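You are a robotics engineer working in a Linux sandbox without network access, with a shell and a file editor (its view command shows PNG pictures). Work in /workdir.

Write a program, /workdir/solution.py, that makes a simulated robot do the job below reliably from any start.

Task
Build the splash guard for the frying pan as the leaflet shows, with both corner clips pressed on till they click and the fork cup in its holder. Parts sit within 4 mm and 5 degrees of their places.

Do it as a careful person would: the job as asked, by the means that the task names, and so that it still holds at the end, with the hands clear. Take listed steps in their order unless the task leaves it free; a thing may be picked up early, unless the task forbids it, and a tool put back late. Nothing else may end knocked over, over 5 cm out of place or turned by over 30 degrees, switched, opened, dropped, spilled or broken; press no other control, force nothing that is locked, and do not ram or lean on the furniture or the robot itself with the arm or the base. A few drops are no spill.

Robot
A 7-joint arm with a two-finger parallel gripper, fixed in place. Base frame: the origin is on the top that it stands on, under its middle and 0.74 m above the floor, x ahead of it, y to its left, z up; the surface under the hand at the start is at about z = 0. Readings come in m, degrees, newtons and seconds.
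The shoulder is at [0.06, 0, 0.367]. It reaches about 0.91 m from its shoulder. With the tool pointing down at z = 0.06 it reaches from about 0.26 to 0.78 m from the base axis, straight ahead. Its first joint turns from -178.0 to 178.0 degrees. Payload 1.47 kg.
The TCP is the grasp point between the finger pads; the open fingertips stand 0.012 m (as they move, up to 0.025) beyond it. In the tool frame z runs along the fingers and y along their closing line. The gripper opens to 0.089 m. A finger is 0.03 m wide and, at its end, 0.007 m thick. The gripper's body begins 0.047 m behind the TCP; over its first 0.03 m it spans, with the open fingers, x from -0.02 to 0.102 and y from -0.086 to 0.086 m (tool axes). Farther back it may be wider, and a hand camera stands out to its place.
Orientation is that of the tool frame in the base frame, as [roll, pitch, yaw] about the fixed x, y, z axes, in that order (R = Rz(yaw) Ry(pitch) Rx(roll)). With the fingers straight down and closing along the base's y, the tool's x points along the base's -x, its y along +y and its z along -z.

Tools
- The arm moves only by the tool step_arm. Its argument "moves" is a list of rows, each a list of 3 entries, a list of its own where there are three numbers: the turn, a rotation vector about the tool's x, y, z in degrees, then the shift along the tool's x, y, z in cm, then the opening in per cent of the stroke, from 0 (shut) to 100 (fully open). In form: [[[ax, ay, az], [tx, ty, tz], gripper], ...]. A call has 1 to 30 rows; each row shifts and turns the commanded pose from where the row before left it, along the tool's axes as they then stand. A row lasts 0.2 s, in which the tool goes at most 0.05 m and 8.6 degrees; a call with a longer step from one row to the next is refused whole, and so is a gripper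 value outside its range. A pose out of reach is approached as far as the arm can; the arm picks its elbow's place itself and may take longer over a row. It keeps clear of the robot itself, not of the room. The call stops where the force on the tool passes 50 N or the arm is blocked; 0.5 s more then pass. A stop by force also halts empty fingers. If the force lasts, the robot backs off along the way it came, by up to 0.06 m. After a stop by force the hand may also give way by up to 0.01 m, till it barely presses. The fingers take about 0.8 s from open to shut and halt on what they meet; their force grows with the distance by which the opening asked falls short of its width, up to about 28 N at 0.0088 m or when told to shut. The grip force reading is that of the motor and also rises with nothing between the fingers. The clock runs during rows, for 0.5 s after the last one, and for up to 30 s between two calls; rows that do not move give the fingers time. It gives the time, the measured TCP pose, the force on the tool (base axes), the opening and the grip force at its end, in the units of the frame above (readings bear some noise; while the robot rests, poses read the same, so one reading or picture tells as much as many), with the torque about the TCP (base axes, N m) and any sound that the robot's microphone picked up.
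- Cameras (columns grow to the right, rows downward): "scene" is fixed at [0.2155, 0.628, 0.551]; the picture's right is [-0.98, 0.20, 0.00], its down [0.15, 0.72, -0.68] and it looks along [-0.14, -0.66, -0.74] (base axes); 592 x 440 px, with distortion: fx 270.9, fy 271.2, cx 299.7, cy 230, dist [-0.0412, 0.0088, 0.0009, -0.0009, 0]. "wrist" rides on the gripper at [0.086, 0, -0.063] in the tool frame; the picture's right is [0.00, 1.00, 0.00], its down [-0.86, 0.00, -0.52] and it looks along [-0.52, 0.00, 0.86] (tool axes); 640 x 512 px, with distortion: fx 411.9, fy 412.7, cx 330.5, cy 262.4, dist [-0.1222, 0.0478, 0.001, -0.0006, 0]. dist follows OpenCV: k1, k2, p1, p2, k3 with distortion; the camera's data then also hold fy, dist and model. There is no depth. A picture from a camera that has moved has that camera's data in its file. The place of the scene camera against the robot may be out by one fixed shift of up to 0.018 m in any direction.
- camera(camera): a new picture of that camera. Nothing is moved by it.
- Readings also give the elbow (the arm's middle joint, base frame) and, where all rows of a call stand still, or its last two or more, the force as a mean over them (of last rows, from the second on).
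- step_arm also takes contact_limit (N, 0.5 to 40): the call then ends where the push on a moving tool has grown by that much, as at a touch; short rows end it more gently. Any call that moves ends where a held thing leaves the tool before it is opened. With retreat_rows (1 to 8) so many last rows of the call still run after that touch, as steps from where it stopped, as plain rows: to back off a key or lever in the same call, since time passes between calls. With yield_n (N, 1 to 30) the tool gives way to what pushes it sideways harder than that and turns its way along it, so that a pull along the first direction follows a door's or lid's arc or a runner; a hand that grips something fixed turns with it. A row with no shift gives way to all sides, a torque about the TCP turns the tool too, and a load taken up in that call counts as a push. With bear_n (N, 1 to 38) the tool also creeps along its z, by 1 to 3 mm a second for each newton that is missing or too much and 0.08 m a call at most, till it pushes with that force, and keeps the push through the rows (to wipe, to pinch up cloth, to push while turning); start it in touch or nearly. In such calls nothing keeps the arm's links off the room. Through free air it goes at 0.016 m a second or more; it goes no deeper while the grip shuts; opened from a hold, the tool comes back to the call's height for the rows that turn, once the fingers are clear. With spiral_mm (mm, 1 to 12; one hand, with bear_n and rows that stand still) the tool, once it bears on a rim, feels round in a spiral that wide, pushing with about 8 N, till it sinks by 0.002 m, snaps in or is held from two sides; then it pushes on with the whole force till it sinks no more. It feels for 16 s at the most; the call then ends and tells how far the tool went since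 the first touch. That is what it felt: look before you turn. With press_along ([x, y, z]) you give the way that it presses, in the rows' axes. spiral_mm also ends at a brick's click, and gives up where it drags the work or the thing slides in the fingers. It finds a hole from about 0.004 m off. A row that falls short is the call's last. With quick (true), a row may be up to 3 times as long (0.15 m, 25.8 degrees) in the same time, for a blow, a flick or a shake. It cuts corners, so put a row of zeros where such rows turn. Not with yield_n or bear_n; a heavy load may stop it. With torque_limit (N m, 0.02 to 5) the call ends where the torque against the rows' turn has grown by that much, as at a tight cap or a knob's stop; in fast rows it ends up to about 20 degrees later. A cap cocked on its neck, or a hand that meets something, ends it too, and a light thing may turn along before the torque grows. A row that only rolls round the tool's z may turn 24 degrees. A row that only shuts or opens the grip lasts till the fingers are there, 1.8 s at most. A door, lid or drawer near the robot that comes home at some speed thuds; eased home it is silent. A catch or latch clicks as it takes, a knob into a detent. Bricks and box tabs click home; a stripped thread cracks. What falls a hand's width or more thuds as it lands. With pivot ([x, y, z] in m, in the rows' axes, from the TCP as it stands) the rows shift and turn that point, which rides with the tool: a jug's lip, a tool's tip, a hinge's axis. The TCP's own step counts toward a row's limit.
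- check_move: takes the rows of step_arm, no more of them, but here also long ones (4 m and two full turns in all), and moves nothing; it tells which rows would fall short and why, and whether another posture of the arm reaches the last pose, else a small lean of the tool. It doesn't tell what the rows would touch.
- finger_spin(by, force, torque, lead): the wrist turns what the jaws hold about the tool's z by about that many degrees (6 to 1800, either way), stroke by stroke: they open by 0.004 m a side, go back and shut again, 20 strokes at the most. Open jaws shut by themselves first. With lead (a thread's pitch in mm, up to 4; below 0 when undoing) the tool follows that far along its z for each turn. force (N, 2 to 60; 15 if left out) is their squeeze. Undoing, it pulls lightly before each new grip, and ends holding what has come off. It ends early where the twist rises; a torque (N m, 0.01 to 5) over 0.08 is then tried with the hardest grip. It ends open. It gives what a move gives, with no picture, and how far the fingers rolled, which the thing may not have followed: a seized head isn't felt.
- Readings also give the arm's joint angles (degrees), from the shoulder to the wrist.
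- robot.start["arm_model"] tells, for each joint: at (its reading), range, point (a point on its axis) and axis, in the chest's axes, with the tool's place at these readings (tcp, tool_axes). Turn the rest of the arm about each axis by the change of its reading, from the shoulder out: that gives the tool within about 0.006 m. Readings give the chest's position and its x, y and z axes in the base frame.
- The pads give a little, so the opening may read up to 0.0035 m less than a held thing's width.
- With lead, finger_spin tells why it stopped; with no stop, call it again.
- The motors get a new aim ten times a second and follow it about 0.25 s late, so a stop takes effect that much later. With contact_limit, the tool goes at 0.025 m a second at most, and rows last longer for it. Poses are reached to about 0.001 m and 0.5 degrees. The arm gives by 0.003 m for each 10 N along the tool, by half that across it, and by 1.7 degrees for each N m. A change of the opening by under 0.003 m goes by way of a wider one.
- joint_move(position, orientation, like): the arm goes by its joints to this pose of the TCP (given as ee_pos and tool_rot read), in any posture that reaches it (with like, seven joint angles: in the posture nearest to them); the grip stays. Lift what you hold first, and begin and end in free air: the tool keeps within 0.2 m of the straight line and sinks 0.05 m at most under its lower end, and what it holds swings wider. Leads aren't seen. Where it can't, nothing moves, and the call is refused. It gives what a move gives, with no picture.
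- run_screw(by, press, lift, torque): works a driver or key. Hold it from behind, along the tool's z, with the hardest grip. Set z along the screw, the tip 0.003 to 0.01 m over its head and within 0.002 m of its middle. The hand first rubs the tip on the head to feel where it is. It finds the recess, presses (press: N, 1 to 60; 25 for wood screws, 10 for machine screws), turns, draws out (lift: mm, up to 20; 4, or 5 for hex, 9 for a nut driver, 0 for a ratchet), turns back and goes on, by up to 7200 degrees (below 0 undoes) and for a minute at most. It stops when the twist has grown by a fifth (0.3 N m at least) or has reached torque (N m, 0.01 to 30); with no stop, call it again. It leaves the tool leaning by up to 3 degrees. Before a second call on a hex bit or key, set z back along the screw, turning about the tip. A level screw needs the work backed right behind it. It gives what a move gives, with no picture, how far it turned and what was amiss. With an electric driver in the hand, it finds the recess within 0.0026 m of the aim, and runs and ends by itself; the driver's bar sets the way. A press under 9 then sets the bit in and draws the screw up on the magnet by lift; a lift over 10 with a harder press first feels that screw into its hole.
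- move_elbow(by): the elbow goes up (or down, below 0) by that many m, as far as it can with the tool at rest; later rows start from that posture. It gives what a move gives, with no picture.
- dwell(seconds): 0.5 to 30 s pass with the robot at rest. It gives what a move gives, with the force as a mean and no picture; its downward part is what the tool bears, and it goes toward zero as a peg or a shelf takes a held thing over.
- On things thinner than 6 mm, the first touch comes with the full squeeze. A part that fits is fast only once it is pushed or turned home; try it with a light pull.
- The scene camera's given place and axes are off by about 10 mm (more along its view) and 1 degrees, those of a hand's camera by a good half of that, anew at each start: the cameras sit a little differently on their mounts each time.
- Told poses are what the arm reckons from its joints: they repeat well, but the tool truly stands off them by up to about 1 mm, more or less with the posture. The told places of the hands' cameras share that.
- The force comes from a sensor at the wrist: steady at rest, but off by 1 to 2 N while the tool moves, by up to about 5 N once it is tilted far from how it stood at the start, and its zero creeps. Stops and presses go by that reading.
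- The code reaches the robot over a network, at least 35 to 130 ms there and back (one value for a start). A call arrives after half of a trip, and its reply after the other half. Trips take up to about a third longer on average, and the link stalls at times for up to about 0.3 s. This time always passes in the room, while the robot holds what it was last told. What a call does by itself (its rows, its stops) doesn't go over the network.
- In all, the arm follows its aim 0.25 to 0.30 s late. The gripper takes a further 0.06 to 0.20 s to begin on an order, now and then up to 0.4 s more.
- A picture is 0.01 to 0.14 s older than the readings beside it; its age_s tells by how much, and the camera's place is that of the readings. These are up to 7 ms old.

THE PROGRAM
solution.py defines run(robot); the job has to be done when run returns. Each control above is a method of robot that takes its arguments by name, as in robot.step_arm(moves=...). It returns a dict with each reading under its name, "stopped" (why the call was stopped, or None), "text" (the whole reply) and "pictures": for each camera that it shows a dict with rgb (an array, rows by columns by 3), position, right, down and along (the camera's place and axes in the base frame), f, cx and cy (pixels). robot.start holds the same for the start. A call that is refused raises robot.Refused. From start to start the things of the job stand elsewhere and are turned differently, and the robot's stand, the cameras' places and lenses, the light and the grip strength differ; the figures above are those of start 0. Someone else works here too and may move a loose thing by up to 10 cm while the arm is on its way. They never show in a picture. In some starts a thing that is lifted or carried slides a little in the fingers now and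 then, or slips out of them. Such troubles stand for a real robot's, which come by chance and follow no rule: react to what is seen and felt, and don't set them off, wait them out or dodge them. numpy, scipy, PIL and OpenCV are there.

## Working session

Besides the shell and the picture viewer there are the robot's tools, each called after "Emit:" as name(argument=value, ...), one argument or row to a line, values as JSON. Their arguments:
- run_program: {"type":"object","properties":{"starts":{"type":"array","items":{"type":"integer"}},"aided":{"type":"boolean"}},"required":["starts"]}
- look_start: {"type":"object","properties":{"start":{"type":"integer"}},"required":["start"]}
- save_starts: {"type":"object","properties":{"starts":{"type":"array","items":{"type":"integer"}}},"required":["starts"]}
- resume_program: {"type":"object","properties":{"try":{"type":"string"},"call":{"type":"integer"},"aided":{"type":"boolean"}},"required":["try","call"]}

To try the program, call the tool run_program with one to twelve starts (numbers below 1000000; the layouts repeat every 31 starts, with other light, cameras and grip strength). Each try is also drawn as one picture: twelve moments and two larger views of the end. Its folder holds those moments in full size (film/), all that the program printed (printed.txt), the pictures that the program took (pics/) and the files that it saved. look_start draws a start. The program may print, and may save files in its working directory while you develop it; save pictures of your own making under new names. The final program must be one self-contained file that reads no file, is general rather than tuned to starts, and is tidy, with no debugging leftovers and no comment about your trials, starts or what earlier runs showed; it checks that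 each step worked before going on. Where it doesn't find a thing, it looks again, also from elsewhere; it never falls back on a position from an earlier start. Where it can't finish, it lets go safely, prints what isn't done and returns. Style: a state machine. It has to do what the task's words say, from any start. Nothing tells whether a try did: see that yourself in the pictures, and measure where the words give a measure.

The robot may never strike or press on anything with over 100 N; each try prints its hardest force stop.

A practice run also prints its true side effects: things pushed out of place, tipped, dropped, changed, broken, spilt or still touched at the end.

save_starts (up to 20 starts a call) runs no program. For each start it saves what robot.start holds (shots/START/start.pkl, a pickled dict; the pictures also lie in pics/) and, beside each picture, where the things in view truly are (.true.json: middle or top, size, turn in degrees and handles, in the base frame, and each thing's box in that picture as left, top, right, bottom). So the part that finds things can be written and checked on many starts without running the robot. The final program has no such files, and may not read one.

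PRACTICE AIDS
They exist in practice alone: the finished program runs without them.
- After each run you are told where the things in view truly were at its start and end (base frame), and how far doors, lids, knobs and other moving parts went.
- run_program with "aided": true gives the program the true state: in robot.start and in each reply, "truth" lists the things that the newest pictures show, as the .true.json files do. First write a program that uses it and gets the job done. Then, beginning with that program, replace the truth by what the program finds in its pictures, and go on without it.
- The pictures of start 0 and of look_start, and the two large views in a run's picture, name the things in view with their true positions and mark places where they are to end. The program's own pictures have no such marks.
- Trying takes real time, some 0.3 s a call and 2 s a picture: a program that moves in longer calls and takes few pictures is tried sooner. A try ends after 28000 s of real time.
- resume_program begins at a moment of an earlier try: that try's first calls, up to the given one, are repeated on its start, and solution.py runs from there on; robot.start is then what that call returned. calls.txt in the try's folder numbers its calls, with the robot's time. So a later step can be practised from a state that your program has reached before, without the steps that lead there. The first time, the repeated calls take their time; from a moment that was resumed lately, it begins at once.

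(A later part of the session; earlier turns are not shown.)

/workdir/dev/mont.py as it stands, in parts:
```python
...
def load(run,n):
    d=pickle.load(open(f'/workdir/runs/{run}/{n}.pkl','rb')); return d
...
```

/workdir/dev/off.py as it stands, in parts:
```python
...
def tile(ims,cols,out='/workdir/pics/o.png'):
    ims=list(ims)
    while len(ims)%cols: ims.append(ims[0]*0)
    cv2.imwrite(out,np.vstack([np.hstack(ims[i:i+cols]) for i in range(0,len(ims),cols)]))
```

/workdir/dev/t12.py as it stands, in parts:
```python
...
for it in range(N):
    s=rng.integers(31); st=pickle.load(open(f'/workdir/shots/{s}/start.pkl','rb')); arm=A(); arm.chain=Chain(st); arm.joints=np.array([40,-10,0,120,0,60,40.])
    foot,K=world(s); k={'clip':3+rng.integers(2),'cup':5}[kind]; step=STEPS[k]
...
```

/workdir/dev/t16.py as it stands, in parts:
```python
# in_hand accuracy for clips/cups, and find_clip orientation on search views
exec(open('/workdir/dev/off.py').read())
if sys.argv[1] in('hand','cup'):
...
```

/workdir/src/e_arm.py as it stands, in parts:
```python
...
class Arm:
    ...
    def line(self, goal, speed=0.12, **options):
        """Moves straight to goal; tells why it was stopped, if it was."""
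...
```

```bash
cd /workdir && cat src/g_machine.py
```

```text
# ------------------------------------------------------------------------- state machine

ROSTER = {FOOT: 1, LEAFLET: 1, RACK: 1, MAT: 1, WIDE: 1, WING: 2, CUP: 1, CLIP: 2}
UNSEEN = [Thing(Shape([box((-0.2, 0.7), (-0.5, 1.0), (0, 0.27))], 0.1), Pose())]
LOOKOUT = 0.35          # a height at which the hand is over all that may stand on the counter
FOOT_MIDDLE = np.array([0.0925, 0.0277, 0.03])
# Points to look at, with the camera's heading, that between them cover the counter.
TOUR = [(np.array([x, y, 0.03]), heading) for x, y, heading in (
    (0.33, 0.26, 180), (0.30, 0.60, 150), (0.20, 0.55, 330), (0.34, -0.07, 270),
    (0.34, -0.07, 180), (0.33, 0.26, 90), (0.45, 0.45, 220), (0.30, 0.70, 250),
    (0.22, 0.35, 20), (0.30, -0.25, 140))]
RETRIES = ((0, 0), (0, 0), (0.004, 0), (-0.004, 0), (0, 0.003), (0, -0.003))
PATIENCE = 12           # the weight of the setbacks that are put up with in one step


class Builder:
    """Each state is a method that does one thing, checks it and returns the next state."""

    def __init__(self, robot):
        self.arm, self.refused = Arm(robot), robot.Refused
        self.things = []        # the foot, the boards, the leaflet and the loose parts
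        self.built = []         # the steps that are done
        self.clicked = set()
        self.failed = []        # poses of the hand from which something went wrong
        self.setbacks = Counter()
        self.last_seen = []     # the point near which the step's part was last, if any
        self.step = self.transfer = self.stop = self.held = None
        self.seat_at = None     # where in the foot's frame the carried part goes, if it does

    def run(self):
        state = self.survey
        while state:
            try:
                state = state()
            except (Setback, self.refused) as setback:
                print(f"{state.__name__}: {setback}")
                self.setbacks[self.step] += getattr(setback, "weight", 1)
                if self.stop and not isinstance(setback, Mishap):
                    self.failed.append(self.stop.top)
                if state == self.give_up:
                    break
                state = self.recover if self.setbacks[self.step] <= PATIENCE else self.give_up
        undone = [step.name for step in STEPS if step not in self.built]
        print("Not done: " + ", ".join(undone) if undone else "The splash guard is built.")

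    # What is known

    def loose(self, shape):
        return [thing for thing in self.things if thing.shape is shape]

    @property
    def foot(self):
        return next((thing.pose for thing in self.loose(FOOT)), None)

    def ready(self):
        return bool(self.foot and self.loose(self.step.shape))

    def known(self, but=None):
        """All that stands on the counter, but for one thing or step."""
        built = [Thing(step.shape, self.foot * step.place) for step in self.built
                 if self.foot and step is not but]
        return [thing for thing in self.things if thing is not but] + built

    def replace(self, thing, by):
        self.things = [other for other in self.things if other is not thing] + [by] * bool(by)

    def look(self, target, heading, distance=0.42, low=False):
        """A picture of target; the things that it shows to be gone are forgotten."""
        obstacles = self.known()
        if not (self.foot and self.loose(LEAFLET)):
            self.rise(LOOKOUT)
            obstacles += UNSEEN
        view = self.arm.look(target, distance, heading, obstacles, low)
        for thing in self.things:
            if gone(thing, view, self.known(but=thing)):
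                self.replace(thing, None)
        return view

    def look_round(self, target):
        """Two pictures of target, from the left and from the right."""
        return [self.look(target, bearing(target - SHOULDER) + aside, 0.4) for aside in (120, 240)]

    def look_across(self, panel):
        """A picture of a panel's face, from the side that the hand turns to the least."""
        facing = bearing(-self.arm.tool.R[:, 0])
        return self.look(panel.p, facing + wrap(panel.yaw + 90 - facing, 180), 0.38)

    def find_missing(self, views):
        def missing(shape):
            return ROSTER[shape] - len(self.loose(shape)) - sum(
                step.shape is shape for step in self.built)

        for shape in ROSTER:
            while missing(shape) > 0:
                found = FINDERS[shape](views, self.known())
                if not found or missing(found.shape) <= 0:
                    break
                self.things.append(found)

    def follow_foot(self, views, held=()):
        """Fits the foot anew, if the pictures show enough of it."""
        foot, = self.loose(FOOT)
        others = self.known(but=foot) + list(held)
        if sum(len(view.outline(FOOT, foot.pose, others)[0]) for view in views) > 150:
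            self.replace(foot, believed(FOOT, *best_fit(FOOT, [foot.pose], views, FLAT / 8, others),
                                        0.5))
            if not self.foot:
                raise Setback("the foot is not where it was")

    def at_place(self, step, views):
        """The step's part as it stands at its place, and whether it is seated there."""
        part = self.foot and near_place(step.shape, self.foot * step.place, views,
                                        self.known(but=step))
        if not part:
            return None, False
        off = (self.foot * step.place).inverse() * part.pose
        angle = off.tilt if step.shape is CUP else length(turn_of(off.R))
        return part, length(off.p[:2]) < 0.004 and abs(off.p[2]) < 0.006 and angle < 4

    def holding(self):
        if self.held is None or self.arm.opening > 0:
            return False
        shape = self.held.shape
        least = max(0.4 * HANDLING[shape].width, HANDLING[shape].width - 0.004)
        return least < self.arm.width < span(shape, self.transfer.grip) + 0.003

    def check_hold(self):
        if not self.holding():
            raise Mishap(f"{self.step.name} has slipped out of the fingers")

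    # Moves that several states share

    def rise(self, height):
        self.arm.line(self.arm.aim.at_height(max(height, self.arm.aim.p[2])))

    def lower(self, goal, force):
        """Lowers the tool a little past goal, till it touches; gives its height over goal."""
        self.arm.line(goal.shifted(-0.006 * UP), contact_limit=force)
        if "snap" in str(self.arm.reading.get("heard")):
            self.clicked.add(self.step)
        return self.arm.tool.p[2] - goal.p[2]

    def let_go(self):
        """Opens the fingers, if they are shut, and rises to the top of the present stop."""
        if self.arm.opening == 0:
            self.arm.set_opening(self.arm.width + HANDLING[self.step.shape].slack)
        self.held = None
        self.rise(self.stop.top.p[2] if self.stop else LOOKOUT)

    def draw_out(self):
        """Takes the held part out from under a seated clip, on which it would catch in rising."""
        part = self.arm.aim * self.held.pose
        for clip in (pose for shape, pose in self.known() if shape is CLIP and pose.p[2] > 0.15):
            below = clip.at_height(part.p[2]).p
            lacking = 0.03 - self.held.shape.distance(part.local([below]))[0]
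            if lacking > 0:
                away = (part.p - below) / length(part.p - below)
                self.arm.move(self.arm.aim.shifted(lacking * (away + UP)))

    def put_down(self, stop):
        """Sets the held part down at a stop that the hand is over, and lets go."""
        goal = stop.pose * self.held.pose.inverse()
        self.stop, self.last_seen = stop, [stop.pose.p]
        self.arm.move(goal.at_height(self.arm.aim.p[2]))
        self.lower(goal, 4)
        self.let_go()

    # The states

    def survey(self):
        """Finds the foot, calibrates the camera on it and finds the other things."""
        self.rise(LOOKOUT)
        self.arm.mount, views = Pose(), []
        for target, heading in TOUR:
            views.append(self.arm.look(target, 0.48, heading, UNSEEN))
            foot = find_foot(views[-1:], [])
            if foot:
                break
        else:
            raise DeadEnd("the foot is nowhere to be seen")
        middle = foot.pose(FOOT_MIDDLE)
        for target, heading in [(middle, 100), *TOUR[1:3], (middle, 0), (middle, 270), *TOUR[3:5]]:
            views.append(self.arm.look(target, 0.44, heading, UNSEEN))
        pose, mount = calibrate(level(*foot.pose.p[:2], 0, foot.pose.yaw), views)
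        if support(FOOT, pose, views) < SURE:
            raise Setback("the pictures of the foot do not agree")
        self.arm.mount, self.things = mount, [Thing(FOOT, pose)]
        self.find_missing(views)
        return self.choose

    def choose(self):
        """Takes up the leaflet's next step; after a setback, with a new look round."""
        self.transfer = self.stop = None
        self.step = next((step for step in STEPS if step not in self.built), None)
        if self.setbacks[self.step] >= PATIENCE:
            return self.give_up
        if not self.step:
            return self.inspect
        return self.examine if self.ready() and not self.setbacks[self.step] else self.search

    def search(self):
        """Looks for the step's part at its place, then where it was last, then all over,
        each time in another order."""
        self.arm.set_opening(STROKE)
        views = self.look_round(self.foot(self.step.place.p)) if self.foot else []
        part, seated = self.at_place(self.step, views)
        if part:
            return self.accept(part, seated)
        near = [thing.pose.p for thing in self.loose(self.step.shape)][:1] or self.last_seen
        tour = np.roll([target for target, _ in TOUR], 3 * self.setbacks[self.step] - 3, axis=0)
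        for point in [*near, *tour]:
            views = views[-2:] + self.look_round(point)
            self.find_missing(views)
            if self.ready():
                return self.examine
        raise DeadEnd(f"{self.step.name} is nowhere to be seen")

    def accept(self, part, seated):
        """The state that follows once the step's part has been seen at its place."""
        off = (self.foot * self.step.place).inverse() * part.pose
        if part.shape is CLIP and not (seated and self.step in self.clicked) and (
                length(off.p[:2]) < 0.005 and off.p[2] < 0.012 and off.tilt < 15):
            return self.press
        if seated:
            self.built.append(self.step)
            self.last_seen = []
            return self.choose
        self.setbacks[self.step] += 1
        self.things = [thing for thing in self.things if thing.shape is not part.shape] + [part]
        return self.plan if self.setbacks[self.step] < PATIENCE else self.give_up

    def examine(self):
        """Looks where a panel stands along its slot, or which end of a lying cup is open."""
        shape, first = self.loose(self.step.shape)[0]
        if shape in PANELS:
            view = self.look_across(first)
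            for panel in self.loose(shape):
                self.replace(panel, face_on(panel, view, self.known(but=panel)))
        elif shape is CUP and lies(first):
            ends = first([[0, 0, -CUP_HEIGHT / 2], [0, 0, CUP_HEIGHT / 2]])
            views = [self.look(end, bearing(end - first.p), 0.32, low=True) for end in ends]
            for cup in self.loose(CUP):
                self.replace(cup, mouth_first(cup, views, self.known(but=cup)))
        if not self.ready():
            raise Mishap(f"{self.step.name} is not where it was")
        return self.plan

    def plan(self):
        """Chooses the part, the grip and, if it cannot go there at once, a stop on the way."""
        place = self.foot * self.step.place
        ways = [Planner.direct] + [Planner.detour] * (self.step.shape not in PANELS)
        for give, way in itertools.product(GIVES, ways):
            self.transfer = cheapest(
                way(Planner(self.arm, self.known(but=thing), self.failed, give), thing, place)
                for thing in self.loose(self.step.shape))
            if self.transfer:
                goal = self.foot.inverse() * self.transfer.place.pose
                self.seat_at = goal if way is Planner.direct else None
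                return self.approach
        raise DeadEnd(f"there is no grip that brings {self.step.name} to its place")

    def approach(self):
        """Goes down to just over the part and looks whether it still stands as planned."""
        thing, grip, stop = self.transfer[:3]
        how, self.stop, self.last_seen = HANDLING[thing.shape], stop, [thing.pose.p]
        self.arm.travel([stop.joints], self.known())
        self.arm.set_opening(span(thing.shape, grip) + how.slack)
        hover = min((stop.pose * grip).p[2] + how.hover, stop.top.p[2])
        if self.arm.line(stop.top.at_height(hover), contact_limit=4):
            raise Setback("the hand met something on its way down")
        seen = from_over(Thing(thing.shape, stop.pose), self.arm.view(), self.known(but=thing))
        if not seen or length(seen.pose.p - stop.pose.p) > 0.008:
            self.replace(thing, None)
            raise Setback(f"{self.step.name} is not where it was")
        self.stop = stop._replace(pose=seen.pose)
        self.transfer = self.transfer._replace(pick=self.stop)
        return self.grip

    def grip(self):
        """Goes down round the part and, if it is still there, shuts the fingers on it."""
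        (shape, _), grip, (pose, *_) = self.transfer[:3]
        self.replace(self.transfer.thing, None)
        self.arm.line(pose * grip, contact_limit=4)
        if length(self.arm.tool.p - (pose * grip).p) > 0.004:
            raise Setback("the hand met something on its way down")
        if shape not in PANELS and gone(Thing(shape, pose), self.arm.view(), self.known()):
            raise Setback(f"{self.step.name} is not where it was")
        self.arm.set_opening(0)
        self.held = Thing(shape, Pose(self.arm.tool.local(pose.p) * [1, 0, 1], grip.R.T))
        if not self.holding():
            raise Setback(f"the fingers shut to {self.arm.width} m, not on {self.step.name}")
        return self.carry

    def carry(self):
        """Lifts the part straight up and takes it over the place where it is put down."""
        self.draw_out()
        self.arm.line(self.arm.aim.at_height(self.stop.top.p[2]), 0.1)
        self.check_hold()
        self.stop = self.transfer.place
        self.arm.travel([self.stop.joints], self.known(), self.held)
        self.check_hold()
        return self.seat if self.seat_at else self.park

    def park(self):
        """Sets the part down on a free spot, to be gripped anew."""
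        self.held = in_hand(self.held, self.arm.view())
        self.put_down(self.stop)
        self.setbacks[self.step] += 1
        return self.choose

    def seat(self):
        """Lowers the part into its place till it bears there; a clip, till it clicks."""
        shape, clear = self.held.shape, self.arm.aim.p[2]
        for x, y in RETRIES[:1] if shape in PANELS else RETRIES:
            view = self.arm.view()
            self.check_hold()
            if shape not in PANELS:
                self.held = in_hand(self.held, view)
            self.follow_foot([view], [Thing(shape, view.tool * self.held.pose)])
            place = self.foot * self.seat_at * Pose([x, y, 0])
            goal, self.last_seen = place * self.held.pose.inverse(), [place.p]
            past_wide = self.foot.R[:, 0] * (0.005 if shape is WING else 0)
            self.arm.move(goal.at_height(clear).shifted(past_wide))
            if shape is not WING or not self.arm.line(goal.shifted(0.062 * UP), contact_limit=5):
                gap = self.lower(goal, 10 if shape is CLIP else 5)
                if shape is CLIP and self.step not in self.clicked and gap < 0.008:
                    gap = self.lower(goal, 20)
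                self.check_hold()
                if -0.005 < gap < (0.022 if shape in PANELS else 0.008):
                    self.let_go()
                    return self.check
            self.check_hold()
            self.rise(clear)
        raise Setback(f"{self.step.name} does not go into its place")

    def check(self):
        """Looks whether the part that was let go of sits in its place; in doubt, twice more."""
        place, self.stop = self.foot * self.step.place, None
        views = [self.look_across(place) if self.step.shape in PANELS else self.arm.view()]
        part, seated = self.at_place(self.step, views)
        if not seated:
            part, seated = self.at_place(self.step, views + self.look_round(place.p))
        if not part:
            raise Setback(f"{self.step.name} is not seen in its place")
        return self.accept(part, seated)

    def press(self):
        """Presses a clip that sits on its corner home, with the fingers shut."""
        place = self.foot * self.step.place
        planner = Planner(self.arm, self.known(), self.failed)
        grip, self.stop = min(
            ((grip, stop) for pitch in (0, 15, 30)
             for grip in [Pose([0, 0, CLIP_HEIGHT / 2], pointing_down(0, pitch))
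                          * Pose([0, 0, -tip_reach(0)])]
             for stop in planner.stops_at(CLIP, place, grip)),
            key=lambda option: option[1].cost, default=(None, None))
        if not grip:
            raise Setback(f"{self.step.name} cannot be reached")
        self.arm.travel([self.stop.joints], self.known())
        self.arm.set_opening(0)
        gap = self.lower(self.stop.pose * grip, 25)
        self.rise(self.stop.top.p[2])
        self.arm.set_opening(STROKE)
        self.last_seen = [place.p]
        if gap > (0.005 if self.step in self.clicked else 0.002):
            raise Setback(f"{self.step.name} does not go home")
        self.clicked.add(self.step)
        return self.check

    def inspect(self):
        """Looks at the finished guard from three sides and measures each part's place."""
        self.arm.set_opening(STROKE)
        middle = self.foot(FOOT_MIDDLE + 0.07 * UP)
        views = [self.look(middle, bearing(middle - SHOULDER) + aside, 0.4)
                 for aside in (270, 180, 90)]
        self.follow_foot(views)
        astray = [step for step in STEPS if not self.at_place(step, views)[1]]
        self.built = [step for step in STEPS if step not in astray]
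        if any(step.shape in PANELS for step in astray):
            return self.give_up
        if astray:
            raise Setback(f"{astray[0].name} is not in its place")
        return None

    def recover(self):
        """Frees the hand: puts back what it holds, or else opens and rises."""
        if self.holding():
            self.rise(self.transfer.pick.top.p[2])
            self.arm.travel([self.transfer.pick.joints], self.known(), self.held)
            self.put_down(self.transfer.pick)
        elif self.stop:
            if self.held:
                self.last_seen = [(self.last_seen[0] + self.arm.tool.at_height(0).p) / 2]
            self.let_go()
        return self.choose if self.step or self.things else self.survey

    def give_up(self):
        """Lowers what the hand still holds till it rests, lets go and rises."""
        if self.holding():
            self.arm.line(self.arm.aim.at_height(0.02), contact_limit=3)
        self.let_go()


def run(robot):
    Builder(robot).run()
```

```bash
cd /workdir && tail -n +118 runs/023_start224/log.txt; echo ------; grep -n "!!" runs/023_start227/log.txt; cat dev/harness.py
```

```text
   at_place the fork cup none
   find fork cup None
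   find fork cup None
   find fork cup None
   find fork cup None
   find fork cup None
   find fork cup None
   find fork cup None
   find fork cup None
   find fork cup None
   find fork cup None
   !! Setback the force on the tool passed its limit at 50 N (the readings are from after the stop); the commanded pose is now the measured one [0.3376, -0.269, 0.3252] 0.0888
 537.1 recover  v70 the fork cup
 537.1 search   v70 the fork cup
   at_place the fork cup none
   find fork cup None
   find fork cup None
   find fork cup None
   !! Setback the force on the tool passed its limit at 61 N (the readings are from after the stop); the commanded pose is now the measured one [0.3326, -0.2721, 0.3233] 0.0888
 591.2 recover  v78 the fork cup
 591.2 search   v78 the fork cup
   at_place the fork cup none
   find fork cup None
   find fork cup None
   find fork cup None
   find fork cup None
   find fork cup None
   find fork cup None
   !! Setback the force on the tool passed its limit at 50 N (the readings are from after the stop); the commanded pose is now the measured one [0.3423, -0.2652, 0.3252] 0.0888
 674.3 recover  v92 the fork cup
 674.3 search   v92 the fork cup
   at_place the fork cup none
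   find fork cup None
   find fork cup None
   find fork cup None
   find fork cup None
   find fork cup None
   find fork cup None
   find fork cup None
   find fork cup None
   find fork cup None
   !! Setback the force on the tool passed its limit at 53 N (the readings are from after the stop); the commanded pose is now the measured one [0.3348, -0.2698, 0.3234] 0.0888
 798.4 recover  v112 the fork cup
 798.4 search   v112 the fork cup
   at_place the fork cup none
   find fork cup None
   find fork cup None
   !! Setback the force on the tool passed its limit at 50 N (the readings are from after the stop); the commanded pose is now the measured one [0.3425, -0.2657, 0.3253] 0.0888
 840.9 recover  v118 the fork cup
 840.9 search   v118 the fork cup
   at_place the fork cup none
   find fork cup None
   find fork cup None
   find fork cup None
   find fork cup None
   find fork cup None
   !! Setback the force on the tool passed its limit at 50 N (the readings are from after the stop); the commanded pose is now the measured one [0.3341, -0.2697, 0.324] 0.0888
 916.2 recover  v130 the fork cup
 916.2 search   v130 the fork cup
   at_place the fork cup none
   find fork cup None
   find fork cup None
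   find fork cup None
   find fork cup ('fork cup', array([0.306, 0.109, 0.031]), 103, 0.64, 'true-est[132.8 703.0 -7.2] tilt 103/90')
 975.0 examine  v140 the fork cup
   GONE v140 fork cup [0.306 0.109 0.031] true-est[132.8 703.0 -7.2] tilt 103/90
   !! Mishap the fork cup is not where it was [0.2691, 0.1018, 0.232] 0.0888
 986.7 recover  v142 the fork cup
 986.7 search   v142 the fork cup
   at_place the fork cup none
   find fork cup None
   !! Setback the force on the tool passed its limit at 50 N (the readings are from after the stop); the commanded pose is now the measured one [0.3945, -0.2635, 0.3323] 0.0888
1017.0 recover  v146 the fork cup
1017.0 search   v146 the fork cup
   at_place the fork cup none
   find fork cup None
   find fork cup None
   find fork cup None
   find fork cup None
   !! Setback the force on the tool passed its limit at 54 N (the readings are from after the stop); the commanded pose is now the measured one [0.3341, -0.2712, 0.3242] 0.0888
1079.0 recover  v156 the fork cup
1079.0 search   v156 the fork cup
   at_place the fork cup none
   find fork cup None
   find fork cup None
   find fork cup None
   find fork cup None
   find fork cup None
   find fork cup None
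   find fork cup None
   !! Setback the force on the tool passed its limit at 50 N (the readings are from after the stop); the commanded pose is now the measured one [0.3328, -0.2705, 0.3233] 0.0888
1177.8 recover  v172 the fork cup
1177.8 search   v172 the fork cup
   at_place the fork cup none
   find fork cup None
   find fork cup None
   find fork cup None
   find fork cup None
   find fork cup None
   find fork cup None
   find fork cup None
   find fork cup None
   find fork cup None
   find fork cup None
   !! Setback the force on the tool passed its limit at 51 N (the readings are from after the stop); the commanded pose is now the measured one [0.3338, -0.2699, 0.3231] 0.0888
1311.6 recover  v194 the fork cup
1311.6 give_up  v194 the fork cup
------
91:   !! Mishap the other clip has slipped out of the fingers [0.4631, 0.4249, 0.2605] 0.0
130:   !! Setback the force on the tool passed its limit at 50 N (the readings are from after the stop); the commanded pose is now the measured one [0.3439, -0.2652, 0.3254] 0.0888
137:   !! Setback the force on the tool passed its limit at 59 N (the readings are from after the stop); the commanded pose is now the measured one [0.331, -0.272, 0.3231] 0.0888
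147:   !! Setback the force on the tool passed its limit at 50 N (the readings are from after the stop); the commanded pose is now the measured one [0.3424, -0.2656, 0.3253] 0.0888
160:   !! Setback the force on the tool passed its limit at 50 N (the readings are from after the stop); the commanded pose is now the measured one [0.3357, -0.2698, 0.3237] 0.0888
166:   !! Setback the force on the tool passed its limit at 50 N (the readings are from after the stop); the commanded pose is now the measured one [0.3427, -0.2652, 0.3254] 0.0888
175:   !! Setback the force on the tool passed its limit at 50 N (the readings are from after the stop); the commanded pose is now the measured one [0.3418, -0.2663, 0.325] 0.0888
187:   !! Setback the force on the tool passed its limit at 50 N (the readings are from after the stop); the commanded pose is now the measured one [0.3422, -0.2651, 0.3256] 0.0888
192:   !! Setback the force on the tool passed its limit at 50 N (the readings are from after the stop); the commanded pose is now the measured one [0.3963, -0.2683, 0.3384] 0.0888
200:   !! Setback the force on the tool passed its limit at 50 N (the readings are from after the stop); the commanded pose is now the measured one [0.3329, -0.2702, 0.3236] 0.0888
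211:   !! Setback the force on the tool passed its limit at 50 N (the readings are from after the stop); the commanded pose is now the measured one [0.3342, -0.2701, 0.3234] 0.0888
225:   !! Setback the force on the tool passed its limit at 50 N (the readings are from after the stop); the commanded pose is now the measured one [0.3348, -0.2693, 0.3246] 0.0888


# ---- development harness
import pickle, time, traceback
np.set_printoptions(legacy='1.25',precision=3, suppress=True, linewidth=200)
LOG = {"n": 0, "truth": [], "views": []}
_view = Arm.view
def view_logged(self):
    robot = self.robot
    class Spy:
        def __getattr__(s, k): return getattr(robot, k)
        def camera(s, **k):
            r = robot.camera(**k); LOG["reply"] = r; return r
    self.robot = Spy()
    try: v = _view(self)
    finally: self.robot = robot
    r = LOG["reply"]; LOG["truth"] = r.get("truth", []); v.name = "v%02d" % LOG["n"]; LOG["n"] += 1
    pic = dict(r["pictures"]["wrist"])
    pickle.dump({"pictures": {"wrist": pic}, "truth": LOG["truth"], "skew": self.skew, "mount": (self.mount.p, self.mount.R), "tag": LOG.get("state"), "things": [(KEYS[t.shape], t.pose.p, t.pose.R) for t in LOG["b"].things], "built": [STEPS.index(t) for t in LOG["b"].built], "step": STEPS.index(LOG["b"].step) if LOG["b"].step else None,
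                 "arm": {k: x for k, x in self.reading.items() if k not in ("pictures", "truth")}}, open(v.name + ".pkl", "wb"))
    return v
Arm.view = view_logged

NAMES={FOOT:'splash guard foot',RACK:'slotted panel board',MAT:'teal clip board',LEAFLET:'splash guard leaflet',WIDE:'wide guard panel',WING:'guard wing',CLIP:'corner clip',CUP:'fork cup'}
KEYS={FOOT:'FOOT',RACK:'RACK',MAT:'MAT',LEAFLET:'LEAFLET',WIDE:'WIDE',WING:'WING',CLIP:'CLIP',CUP:'CUP'}
def log(*a):
    with open('log.txt','a') as f: print(*a,file=f)
def terr(shape,pose):
    T=[t for t in LOG['truth'] if t['name']==NAMES[shape]]
    if not T or pose is None: return ''
    c=pose([.0925,.0277,.033]) if shape is FOOT else pose.p
    t=min(T,key=lambda t:length(np.array(t['centre'])-c)); e=(np.array(t['centre'])-c)*1000
    return 'true-est[%.1f %.1f %.1f] tilt %.0f/%d'%(*e,pose.tilt,t['tilt'])
def traced(name):
    f=getattr(Builder,name)
    def g(self):
        LOG['state']=name; LOG['b']=self; r=self.arm.reading
        log('%6.1f %-8s v%02d'%(r['clock'],name,LOG['n']),self.step.name if self.step else '')
        try: out=f(self)
        except Exception as e:
            log('   !!',type(e).__name__,e,self.arm.reading['ee_pos'],self.arm.width); 
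            if not isinstance(e,(Setback,self.refused)): log(traceback.format_exc())
            raise
        if name=='survey': log('   mount',self.arm.mount.p*1000,turn_of(self.arm.mount.R),'skew',self.arm.skew*1000,[NAMES[t.shape].split()[-2 if t.shape in(RACK,MAT) else -1] for t in self.things])
        if name=='plan' and self.transfer:
            t=self.transfer; ln=lambda st:round(angle_between(st.top.R[:,2],-UP))
            log('   from',t.pick.pose.p,'tilt',round(t.pick.pose.tilt),'to',t.place.pose.p,'lean',ln(t.pick),ln(t.place),'cost',round(t.cost),'' if self.seat_at else 'PARK')
        if name=='grip': log('   width',self.arm.width,'held',(self.held.pose.p-self.transfer.grip.inverse().p)*1000)
        return out
    g.__name__=name; setattr(Builder,name,g)
for _n in 'survey search examine plan approach grip carry park seat check press inspect recover give_up'.split(): traced(_n)
_lower=Builder.lower
def lower(self,goal,force):
    gap=_lower(self,goal,force); r=self.arm.reading
    log('   lower gap %.1f'%(gap*1000),'xy',(self.arm.tool.p-goal.p)[:2]*1000,'F',r['ft_force'],r.get('heard',''),(r['stopped'] or 'no stop')[:45]); return gap
Builder.lower=lower
_ff=Builder.follow_foot
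def follow_foot(self,views,held=()):
    old=self.foot; _ff(self,views,held)
    log('   foot',(self.foot.p-old.p)[:2]*1000,round(self.foot.yaw-old.yaw,2),terr(FOOT,self.foot),*['| held %s %s %s'%(((self.held.pose.p-self.transfer.grip.inverse().p)*1000).round(1),turn_of(self.held.pose.R@self.transfer.grip.R).round(1),terr(*h)) for h in held])
Builder.follow_foot=follow_foot
_ap=Builder.at_place
def at_place(self,step,views):
    part,ok=_ap(self,step,views)
    if part:
        off=(self.foot*step.place).inverse()*part.pose
        log('   at_place',step.name,ok,off.p*1000,turn_of(off.R).round(1),'%.2f'%support(step.shape,part.pose,views,self.known(but=step)),terr(*part))
    else: log('   at_place',step.name,'none')
    return part,ok
Builder.at_place=at_place
_gone=gone
def gone(thing,view,others):
    g=_gone(thing,view,others)
    if g: log('   GONE',view.name,NAMES[thing.shape],thing.pose.p,terr(*thing))
    return g
for _s,_f in list(FINDERS.items()):
    def _g(views,known,_f=_f,_s=_s):
        t=_f(views,known)
        if LOG['state']!='survey' or not t: log('   find',NAMES[_s],None if not t else (NAMES[t.shape],t.pose.p,round(t.pose.tilt),round(support(*t,views,known),2),terr(*t)))
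        return t
    FINDERS[_s]=_g
_fo=from_over
def from_over(thing,view,others):
    t=_fo(thing,view,others)
    log('   over',view.name,*((((t.pose.p-thing.pose.p)*1000).round(1),'%.2f'%support(*t,[view],others),terr(*t)) if t else ('NONE',terr(*thing)))); return t
_fc=face_on
def face_on(thing,view,others):
    t=_fc(thing,view,others)
    log('   face',view.name,*((((t.pose.p-thing.pose.p)*1000).round(1),'%.2f'%support(*t,[view],others),terr(*t)) if t else ('NONE',terr(*thing)))); return t
```

```bash
cd /workdir && cat src/b_shapes.py src/f_plan.py
```

```text
# -------------------------------------------------------------------------------- shapes

def box(x, y, z):
    return np.array(list(itertools.product(x, y, z)), float)


def prism(profile, half_width):
    """The corners of an (x, z) profile drawn out along y."""
    return np.array([[x, y, z] for x, z in profile for y in (-half_width, half_width)])


def circle(radius, z, count=48):
    """Points on a level circle, and its direction at each."""
    a = np.linspace(0, 2 * np.pi, count, endpoint=False)
    return (np.c_[radius * np.cos(a), radius * np.sin(a), np.full(count, z)],
            np.c_[-np.sin(a), np.cos(a), np.zeros(count)])


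def drum(radius, low, high):
    return np.vstack([circle(radius, z, 24)[0] for z in (low, high)])


class Shape:
    """A thing made of convex pieces: points along its edges, and what it hides."""

    def __init__(self, pieces, spacing, smooth=(), rims=()):
        self.pieces, self.corners = pieces, np.vstack([*pieces, *smooth])
        self.hulls = [np.unique(ConvexHull(piece).equations.round(7), axis=0)
                      for piece in [*pieces, *smooth]]
        edges = [edge for piece in pieces for edge in self._edges(piece, spacing)] + list(rims)
        self.points, self.directions = (np.vstack(part) for part in zip(*edges))

    @staticmethod
    def _edges(piece, spacing):
        hull = ConvexHull(piece)
        for i, k in itertools.product(range(len(hull.simplices)), range(3)):
            j = hull.neighbors[i, k]
            a, b = piece[np.delete(hull.simplices[i], k)]
            count = int(length(b - a) / spacing)
            if j > i and count > 1 and hull.equations[i, :3] @ hull.equations[j, :3] < 0.999:
                along = (np.arange(count)[:, None] + 0.5) / count
                yield a + along * (b - a), np.tile((b - a) / length(b - a), (count, 1))

    def edges(self, eye):
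        return self.points, self.directions

    @property
    def balls(self):
        """Its edge points as balls (x, y, z, radius), for finding what it would touch."""
        return np.c_[self.points, np.zeros(len(self.points))][::2]

    def distance(self, points):
        """About how far each point is outside the shape; if far, outside the box round it."""
        low, high = self.corners.min(0), self.corners.max(0)
        rough = length(points - np.clip(points, low, high))
        near, gaps = rough < 0.08, []
        for hull in self.hulls if near.any() else ():
            beyond, upright = hull[:, :3] @ points[near].T + hull[:, 3:], np.abs(hull[:, 2]) < 0.01
            aside, over = beyond[upright].max(0, initial=-1), beyond[~upright].max(0)
            gaps.append(np.hypot(np.maximum(aside, 0), np.maximum(over, 0))
                        + np.minimum(np.maximum(aside, over), 0))
        rough[near] = np.min(gaps, 0, initial=1.0)
        return rough

    def hides(self, points, eye):
        hidden = np.zeros(len(points), bool)
        for hull in self.hulls:
            inside = -(points @ hull[:, :3].T + hull[:, 3] + 3e-4)
            towards = (eye - points) @ hull[:, :3].T + 1e-12
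            crossing = inside / towards
            enters = np.where(towards < 0, crossing, 0).max(1)
            hidden |= np.where(towards > 0, crossing, 1).min(1) > np.maximum(enters, 0)
        return hidden


class CupShape(Shape):
    """An open tube, whose side outline depends on where it is seen from."""

    def __init__(self):
        half = CUP_HEIGHT / 2
        rims = [circle(CUP_RADIUS, half), circle(CUP_RADIUS - 0.003, half),
                circle(CUP_RADIUS - ROUNDING, ROUNDING - half)]
        super().__init__([], 0, [drum(CUP_RADIUS, ROUNDING - half, half)], rims)

    def edges(self, eye):
        aside = np.degrees(np.arccos(CUP_RADIUS / max(length(eye[:2]), CUP_RADIUS)))
        side = np.c_[np.full(24, CUP_RADIUS), np.zeros(24), np.linspace(-0.038, 0.038, 24)]
        sides = [side @ turn(z=bearing(eye) + sign * aside).T for sign in (-1, 1)]
        every = 1 if abs(eye[2]) > 0.4 * length(eye) else 3     # rims seen edge-on run together
        return (np.vstack([self.points[::every], *sides]),
                np.vstack([self.directions[::every], np.tile(UP, (48, 1))]))


# The foot's frame: origin on the table under the middle of the wide panel's slot, x along
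# the arms towards the open end, y towards the cup holder.  Loose parts have theirs in the
# middle; a wing's x points to its cut corner.
PANEL_HEIGHT, WIDE_LENGTH, WING_LENGTH = 0.150, 0.290, 0.188
CLIP_WIDTH, CLIP_HEIGHT = 0.030, 0.024
CUP_RADIUS, CUP_HEIGHT = 0.024, 0.085
ROUNDING = 0.0006       # how far inside a sharp edge a rounded one shows
ARM_Y, JAW_TOP, RING_TOP = 0.135, 0.0655, 0.032
RING = np.array([0.1354, 0.1791, 0.0])
RACK_PITCH, BOARD_TOP = 0.055, 0.008


def foot_shape():
    jaw = [(0.0019, 0.016), (0.006, 0.016), (0.006, JAW_TOP), (0.005, JAW_TOP), (0.0019, 0.06)]
    stop = prism([(0, 0.016), (0.0054, 0.016), (0.0054, 0.0454), (0.004, 0.0454), (0, 0.0358)],
                 0.006)
    pieces = [box((-0.0134, 0.0134), (-0.1526, 0.1526), (0, 0.0157))]
    for side in (-1, 1):
        y = side * ARM_Y
        pieces += [box((0.0134, 0.1982), (y - 0.0133, y + 0.0133), (0, 0.015)),
                   stop + [0.1914, y, 0], (stop[:, [1, 0, 2]] + [0, 0.1464, 0]) * [1, side, 1]]
        for face in (-1, 1):
            pieces.append(prism(jaw, 0.0139) * [face, 1, 1] + [0, side * 0.085, 0])
            pieces += [prism(jaw, 0.0118)[:, [1, 0, 2]] * [1, face, 1] + [x, y, 0]
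                       for x in (0.0401, 0.1552)]
    rims = [(points + RING, along) for points, along in
            (circle(0.0292, RING_TOP), circle(0.0262, RING_TOP))]
    return Shape(pieces, 0.004, [drum(0.0292, 0, RING_TOP) + RING], rims)


def panel_shape(span, cut=(0.0, 0.0)):
    x, z = span / 2, PANEL_HEIGHT / 2
    profile = {(-x, z), (x - cut[0], z), (x, z - cut[1]), (x, -z), (-x, -z)}
    return Shape([prism(sorted(profile), 0.0015)], 0.004)


def clip_shape():
    w, h = CLIP_WIDTH / 2, CLIP_HEIGHT / 2
    leg = np.vstack([box((0.002, w), (0.002, w), (-0.007, 0.002)),
                     box((0.005, w), (0.005, w), (-h,))])
    legs = [leg * [x, y, 1] for x in (-1, 1) for y in (-1, 1)]
    cap = box(*[(ROUNDING - w, w - ROUNDING)] * 2, (0.002 + ROUNDING, h - ROUNDING))
    return Shape([cap, *legs], 0.002)


def board_shape(x, y, *extras):
    return Shape([box((-x / 2, x / 2), (-y / 2, y / 2), (0, BOARD_TOP))], 0.005, extras)


FOOT, CLIP, CUP = foot_shape(), clip_shape(), CupShape()
WIDE, WING = panel_shape(WIDE_LENGTH), panel_shape(WING_LENGTH, (0.060, 0.040))
PANELS = WIDE, WING
RACK = board_shape(0.310, 0.170, box((-0.07, 0.07), (-0.061, 0.061), (BOARD_TOP, 0.038)))
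MAT = board_shape(0.200, 0.130)
LEAFLET = Shape([prism([(0, 0), (-0.192, 0.265), (-0.192, 0)], 0.21)], 0.008)

Thing = namedtuple("Thing", "shape pose")
SHOULDER = np.array([0.06, 0.0, 0.367])
COUNTER, STAND, POST, COLUMN = (Thing(Shape([piece], 0.05), Pose()) for piece in (
    box((-2, 2), (-2, 2), (-0.1, 0)), box((-0.15, 0.138), (-0.14, 0.215), (0, 0.1)),
    drum(0.04, 0, 1.2) + [-0.11, 0.165, 0], drum(0.08, 0, 0.43) + SHOULDER * [1, 1, 0]))
FIXTURES = [COUNTER, STAND, POST]


# ------------------------------------------------------------------------------ planning

# How a part is handled: its width, how much wider the fingers open round it, the height on its
# axis at which it is held and how far inside the fingertips, the hand's pitches, the turns about
# its axis under which it looks the same, and how far over the grip the hand stops to look.
Handling = namedtuple("Handling", "width slack hold inset pitches turns hover")
ANY_PITCH = sorted(range(-180, 180, 15), key=abs)
HANDLING = {WIDE: Handling(0.003, 0.015, 0.055, 0.0245, (0, 15, 30), (0, 180), 0.13),
            WING: Handling(0.003, 0.015, 0.055, 0.0245, (0, 15, 30), (0,), 0.13),
            CLIP: Handling(0.030, 0.020, 0.0035, 0.0, ANY_PITCH, range(0, 360, 90), 0.085),
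            CUP: Handling(0.0475, 0.020, 0.018, 0.008, ANY_PITCH, range(0, 360, 15), 0.085)}
CARRY_HEIGHT = 0.22     # of a carried part's lowest point: over the finished guard
STEEPEST = 62           # the hand's greatest lean
LEAST_ROOM = 0.002
GIVES = 0.0, 0.005      # how much of the margin round the hand is given up: as a rule, and at need

Step = namedtuple("Step", "name shape place")
STEPS = [Step("the wide panel", WIDE, level(0, 0, 0.091, 90)),
         Step("the wing by the holder", WING, level(0.0965, ARM_Y, 0.091, 0)),
         Step("the other wing", WING, level(0.0965, -ARM_Y, 0.091, 0)),
         Step("the clip by the holder", CLIP, level(0, ARM_Y, 0.164, 0)),
         Step("the other clip", CLIP, level(0, -ARM_Y, 0.164, 0)),
         Step("the fork cup", CUP, level(*RING[:2], 0.0525, 0))]

# A stop is a part's pose with the tool's pose and the joints straight over it.  A transfer
# takes a part from one stop to another, with grip as the tool's pose in the part's frame.
Stop = namedtuple("Stop", "pose top joints cost")
Transfer = namedtuple("Transfer", "thing grip pick place cost")


def alike(shape, pose):
    """The poses in which the part looks the same."""
    if shape is CUP and lies(pose):
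        pose = pose * Pose(R=turn(z=bearing(pose.R[2])))
    return [pose * Pose(R=turn(z=angle)) for angle in HANDLING[shape].turns]


def fits_round(shape, grip):
    """Whether the part goes between the fingers and stays clear of the rest of the hand."""
    how = HANDLING[shape]
    return span(shape, grip) + how.slack < STROKE and clearance(
        placed(grip, hand_balls(how.width)[2:]), [Thing(shape, Pose())]) > 0


@lru_cache(maxsize=None)
def grips(shape, pitch):
    """The tool's poses in the part's frame for this pitch of the hand."""
    how = HANDLING[shape]
    options = (Pose([0, 0, how.hold if abs(pitch) <= 90 else -how.hold], pointing_down(heading, pitch))
               * Pose([0, 0, how.inset - tip_reach(how.width)])
               for heading in ((0, 180) if shape is WING else (0,)))
    return [grip for grip in options if fits_round(shape, grip)]


def cheapest(options):
    return min(filter(None, options), key=lambda option: option.cost, default=None)


def span(shape, grip):
    """How wide the part is between the fingers of this grip."""
    return np.ptp(shape.corners @ grip.R[:, 1])


class Planner:
    """Chooses how one part is gripped, so that it can be both taken and put down."""

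    def __init__(self, arm, obstacles, failed, give=0.0):
        self.chain, self.joints, self.give = arm.chain, arm.joints, give
        self.obstacles, self.failed, self.stops = obstacles, failed, {}

    def stop(self, shape, pose, grip):
        """The hand's way straight down to a part at pose; None if it is not free."""
        tool, width = pose * grip, span(shape, grip) + HANDLING[shape].slack
        lean = angle_between(tool.R[:, 2], -UP)
        if lean > STEEPEST or abs(tool.R[2, 1]) > 0.3:
            return None
        top = tool.shifted(UP * max(CARRY_HEIGHT - pose(shape.corners)[:, 2].min(), 0.05))
        balls = gripper_balls(width, self.give)
        swept = [placed(tool.at_height(z), balls) for z in np.arange(tool.p[2], top.p[2], 0.01)]
        hand_room = min(clearance(np.vstack(swept), FIXTURES + self.obstacles), 0.02)
        tried = sum(length(top.p - other.p) < 0.02 and length(turn_of(top.R.T @ other.R)) < 10
                    for other in self.failed)
        for joints in self.chain.postures(tool) if hand_room >= LEAST_ROOM else ():
            room, wrist = hand_room, joints[4]
            for z in np.linspace(tool.p[2], top.p[2], 4):
                joints = self.chain.solve(tool.at_height(z), joints)
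                if joints is None or abs(joints[4] - wrist) > 70:
                    break
                room = min(room, self.chain.room(joints, width, self.obstacles) + self.give)
            else:
                if room >= LEAST_ROOM:
                    strain = abs(joints[2]) / 2 + max(abs(joints[6]) - 155, 0)
                    cost = lean + strain + 1500 * (0.02 - room) + 60 * tried
                    return Stop(pose, top, joints, cost)
        return None

    def stops_at(self, shape, pose, grip):
        key = tuple(np.r_[pose.p, pose.R.ravel(), grip.p, grip.R.ravel()].round(4))
        if key not in self.stops:
            options = (self.stop(shape, same, grip) for same in alike(shape, pose))
            self.stops[key] = [stop for stop in options if stop]
        return self.stops[key]

    def transfer(self, thing, grip, pick, put):
        swing = np.abs(np.diff([self.joints, pick.joints, put.joints], axis=0)).max(1)
        return Transfer(thing, grip, pick, put, pick.cost + put.cost + swing @ [0.02, 0.08])

    def direct(self, thing, place):
        """The easiest transfer of the thing to place, if there is one."""
        shape, best = thing.shape, None
        for pitch in HANDLING[shape].pitches:
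            if best and best.cost < 2 * abs(pitch) - thing.pose.tilt - place.tilt:
                break
            best = cheapest([best] + [self.transfer(thing, grip, pick, put)
                                      for grip in grips(shape, pitch)
                                      for pick in self.stops_at(shape, thing.pose, grip)
                                      for put in self.stops_at(shape, place, grip)])
        return best

    def free_spots(self, near):
        """Level places among the other things, in easy reach and with room round them."""
        sides = [pose.p[1] for shape, pose in self.obstacles if shape in (FOOT, RACK, MAT)]
        points = box(np.arange(0.22, 0.45, 0.02), np.arange(min(sides), max(sides) + 0.2, 0.02),
                     [0.03])
        rooms = np.min([shape.distance(pose.local(points)) for shape, pose in
                        FIXTURES[1:] + self.obstacles if shape is not MAT], 0)
        merit = (np.minimum(rooms, 0.2) - 0.1 * length(points - near)
                 - 0.3 * np.abs(length((points - SHOULDER)[:, :2]) - 0.55))
        spots = []
        for point in points[np.argsort(-merit)][rooms[np.argsort(-merit)] > 0.06]:
            if len(spots) < 8 and all(length(point - spot) > 0.07 for spot in spots):
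                if len({ground(point + edge, self.obstacles) for edge in circle(0.044, 0, 12)[0]}) < 2:
                    spots.append(point)
        return spots

    def aslant(self, thing):
        """The easiest grip and stop for the thing as it lies, from whatever side."""
        shape, pose = thing
        options = []
        for heading, pitch in itertools.product(range(0, 360, 15), (0, 15, -15, 30, 45)):
            grip = (Pose(R=pose.R.T @ pointing_down(pose.yaw + heading, pitch))
                    * Pose([0, 0, 0.003 - tip_reach(HANDLING[shape].width)]))
            pick = fits_round(shape, grip) and self.stop(shape, pose, grip)
            if pick:
                options.append((pick.cost + 2000 * span(shape, grip), grip, pick))
        return min(options, key=lambda option: option[0], default=(None,) * 3)[1:]

    def detour(self, thing, place):
        """A transfer to a free spot from which the thing can go on to place: stood up if it
        can be, else laid down, else just taken out as it lies."""
        shape, goals = thing.shape, [place]
        grip, pick = self.aslant(thing)
        spots = self.free_spots(thing.pose.p) if pick else []
        for R, yaws in ((np.eye(3), (0, 30, 60)), (LYING, range(0, 360, 30)),
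                        (thing.pose.R, range(0, 360, 30))):
            onward = list(goals)
            for spot in spots:
                poses = [resting(shape, turn(z=yaw) @ R, spot, self.obstacles) for yaw in yaws]
                poses = [pose for pose in poses
                         if any(self.direct(Thing(shape, pose), goal) for goal in onward)]
                best = cheapest(self.direct(thing, pose) for pose in poses)
                if not best and R is thing.pose.R:
                    puts = filter(None, (self.stop(shape, pose, grip) for pose in poses))
                    best = cheapest(self.transfer(thing, grip, pick, put) for put in puts)
                if best:
                    return best
                goals += poses
        return None
```

View /workdir/runs/023_start224/film.png

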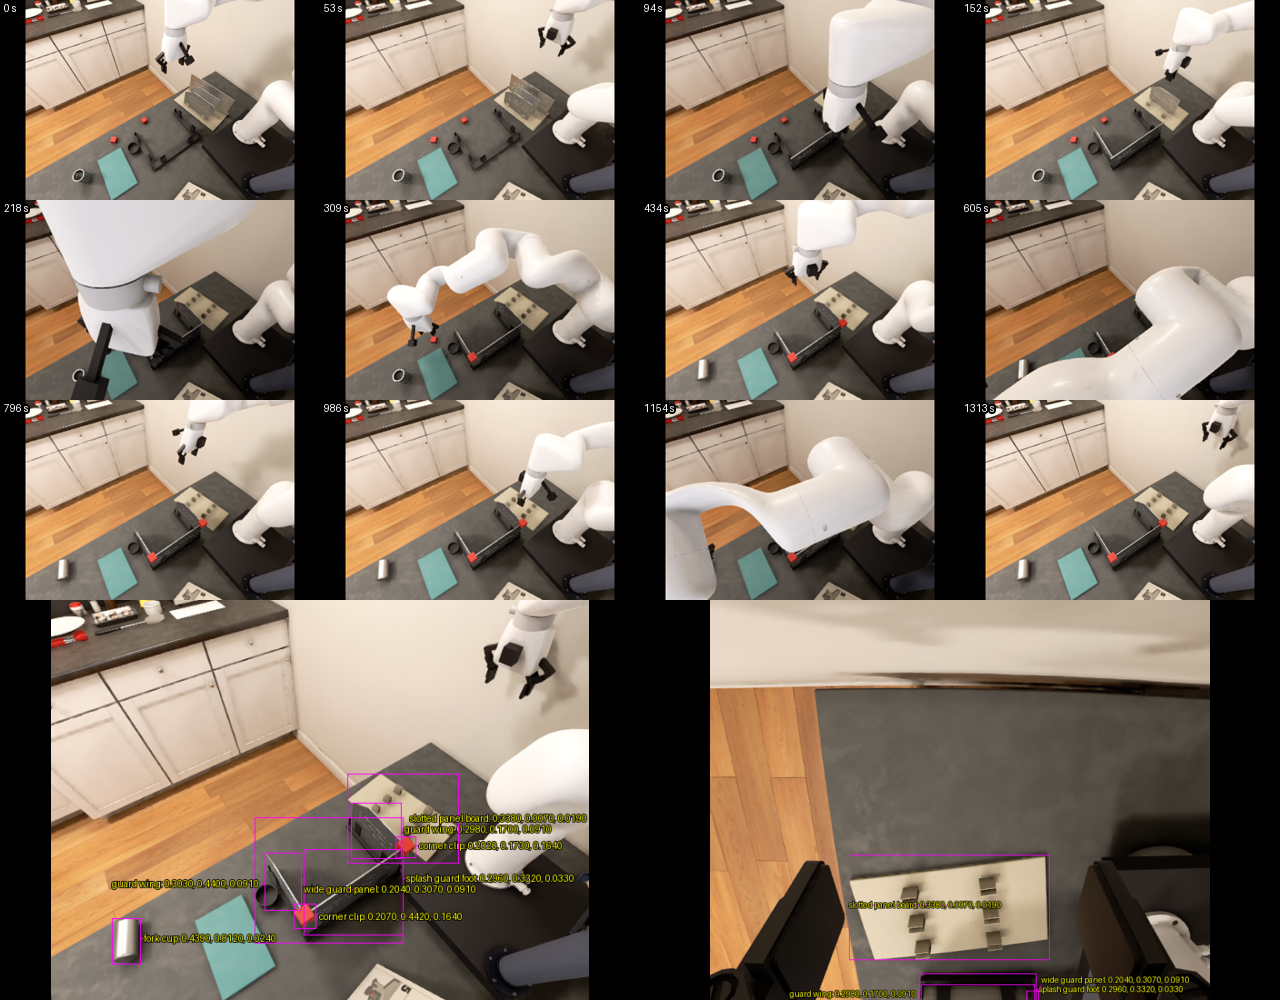

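```bash
cd /workdir && grep -n -B2 -A1 -i "limit at 5\|limit at 6" runs/023_start224/calls.txt | cut -c1-260 | head -30; ls runs/023_start224/film; cat dev/off.py
```

```text
00_0s.png
01_53s.png
02_94s.png
03_152s.png
04_218s.png
05_309s.png
06_434s.png
07_605s.png
08_796s.png
09_986s.png
10_1154s.png
11_1313s.png
import pickle,glob,os,time,sys
for f in sorted(glob.glob('/workdir/src/[a-y]_*.py')): exec(compile(open(f).read(),f,'exec'))
np.set_printoptions(precision=2,suppress=True,linewidth=200)
def ld(run,n,mount=Pose(),skew=np.zeros(3)):
    d=pickle.load(open(f'/workdir/runs/{run}/{n}.pkl','rb')); p=d['pictures']['wrist']; skew=d.get('skew',skew)
    if mount is None: mount=Pose(*d['mount'])
    told=Pose(p['position']-skew,Rotation.from_matrix(np.array([p['right'],p['down'],p['along']]).T).as_matrix())
    v=View(p,told,mount,d['arm']['gripper_width']); v.rgb=p['rgb']; v.truth=d.get('truth',[]); v.name=n; v.tag=d.get('tag'); v.arm=d['arm']; v.run=run
    v.things=[Thing(globals()[k],Pose(p,R)) for k,p,R in d.get('things',[])]; v.built=[STEPS[i] for i in d.get('built',[])]; v.step=None if d.get('step') is None else STEPS[d['step']]
    v.foot=next((t.pose for t in v.things if t.shape is FOOT),None); v.known=v.things+[Thing(t.shape,v.foot*t.place) for t in v.built if v.foot]
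    return v
def tr(views,name):
    out={}
    for v in views:
        for t in v.truth:
            if t['name']==name: out[tuple(t['centre'])]=t
    return list(out.values())
def overlay(v,items,scale=1.5,gamma=.7,others=()):
    im=cv2.resize((255*(v.rgb[:,:,::-1]/255.)**gamma).astype(np.uint8),None,fx=scale,fy=scale,interpolation=cv2.INTER_CUBIC)
    for shape,pose in items:
        if pose is None: continue
        P,px,n=v.outline(shape,pose,others)
        if len(P)==0: continue
        ok=v.nearest_edges(px,n,1.5)[1]
        for q,o in zip(np.round((px+.5)*scale-.5).astype(int),ok): cv2.circle(im,(int(q[0]),int(q[1])),1,(0,255,0) if o else (255,0,255),-1)
    cv2.putText(im,v.name,(5,25),0,.8,(0,255,255),2)
    return im
def tile(ims,cols,out='/workdir/pics/o.png'):
    ims=list(ims)
    while len(ims)%cols: ims.append(ims[0]*0)
    cv2.imwrite(out,np.vstack([np.hstack(ims[i:i+cols]) for i in range(0,len(ims),cols)]))
```

```bash
cd /workdir && cat > dev/wall.py <<'E'
exec(open('/workdir/dev/off.py').read())
# top-down rectified scene pictures of the -y end
ims=[]
for s in range(31):
    st=pickle.load(open(f'/workdir/shots/{s}/start.pkl','rb')); p=st['pictures']['scene']
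    R=np.array([p['right'],p['down'],p['along']]).T; c=np.array(p['position'])
    xs=np.linspace(0.7,-0.1,160); ys=np.linspace(0.1,-0.6,140)
    P=np.array([[x,y,0] for x in xs for y in ys]); L=(P-c)@R
    K=np.array([[p['f'],0,p['cx']],[0,p.get('fy',p['f']),p['cy']],[0,0,1]])
    px=cv2.projectPoints(L,np.zeros(3),np.zeros(3),K,np.array(p['dist'],float))[0].reshape(160,140,2).astype(np.float32)
    im=cv2.remap(p['rgb'][:,:,::-1].copy(),px[...,0],px[...,1],cv2.INTER_LINEAR)
    im=cv2.resize(im,None,fx=1.15,fy=1.15)
    for y in (-0.2,-0.3,-0.4):
        u=int((0.1-y)/0.7*139*1.15); cv2.line(im,(u,0),(u,40),(0,0,255),1); cv2.line(im,(u,150),(u,184),(0,0,255),1)
    cv2.putText(im,str(s),(3,15),0,.5,(0,255,255),1); ims.append(im)
tile(ims,8)
E
python3 dev/wall.py; grep -n "joint_move" runs/023_start224/calls.txt | head -3 | cut -c1-300
```

```text
2:2 5.4 s joint_move
5:5 12.9 s joint_move
8:8 16.1 s joint_move
```

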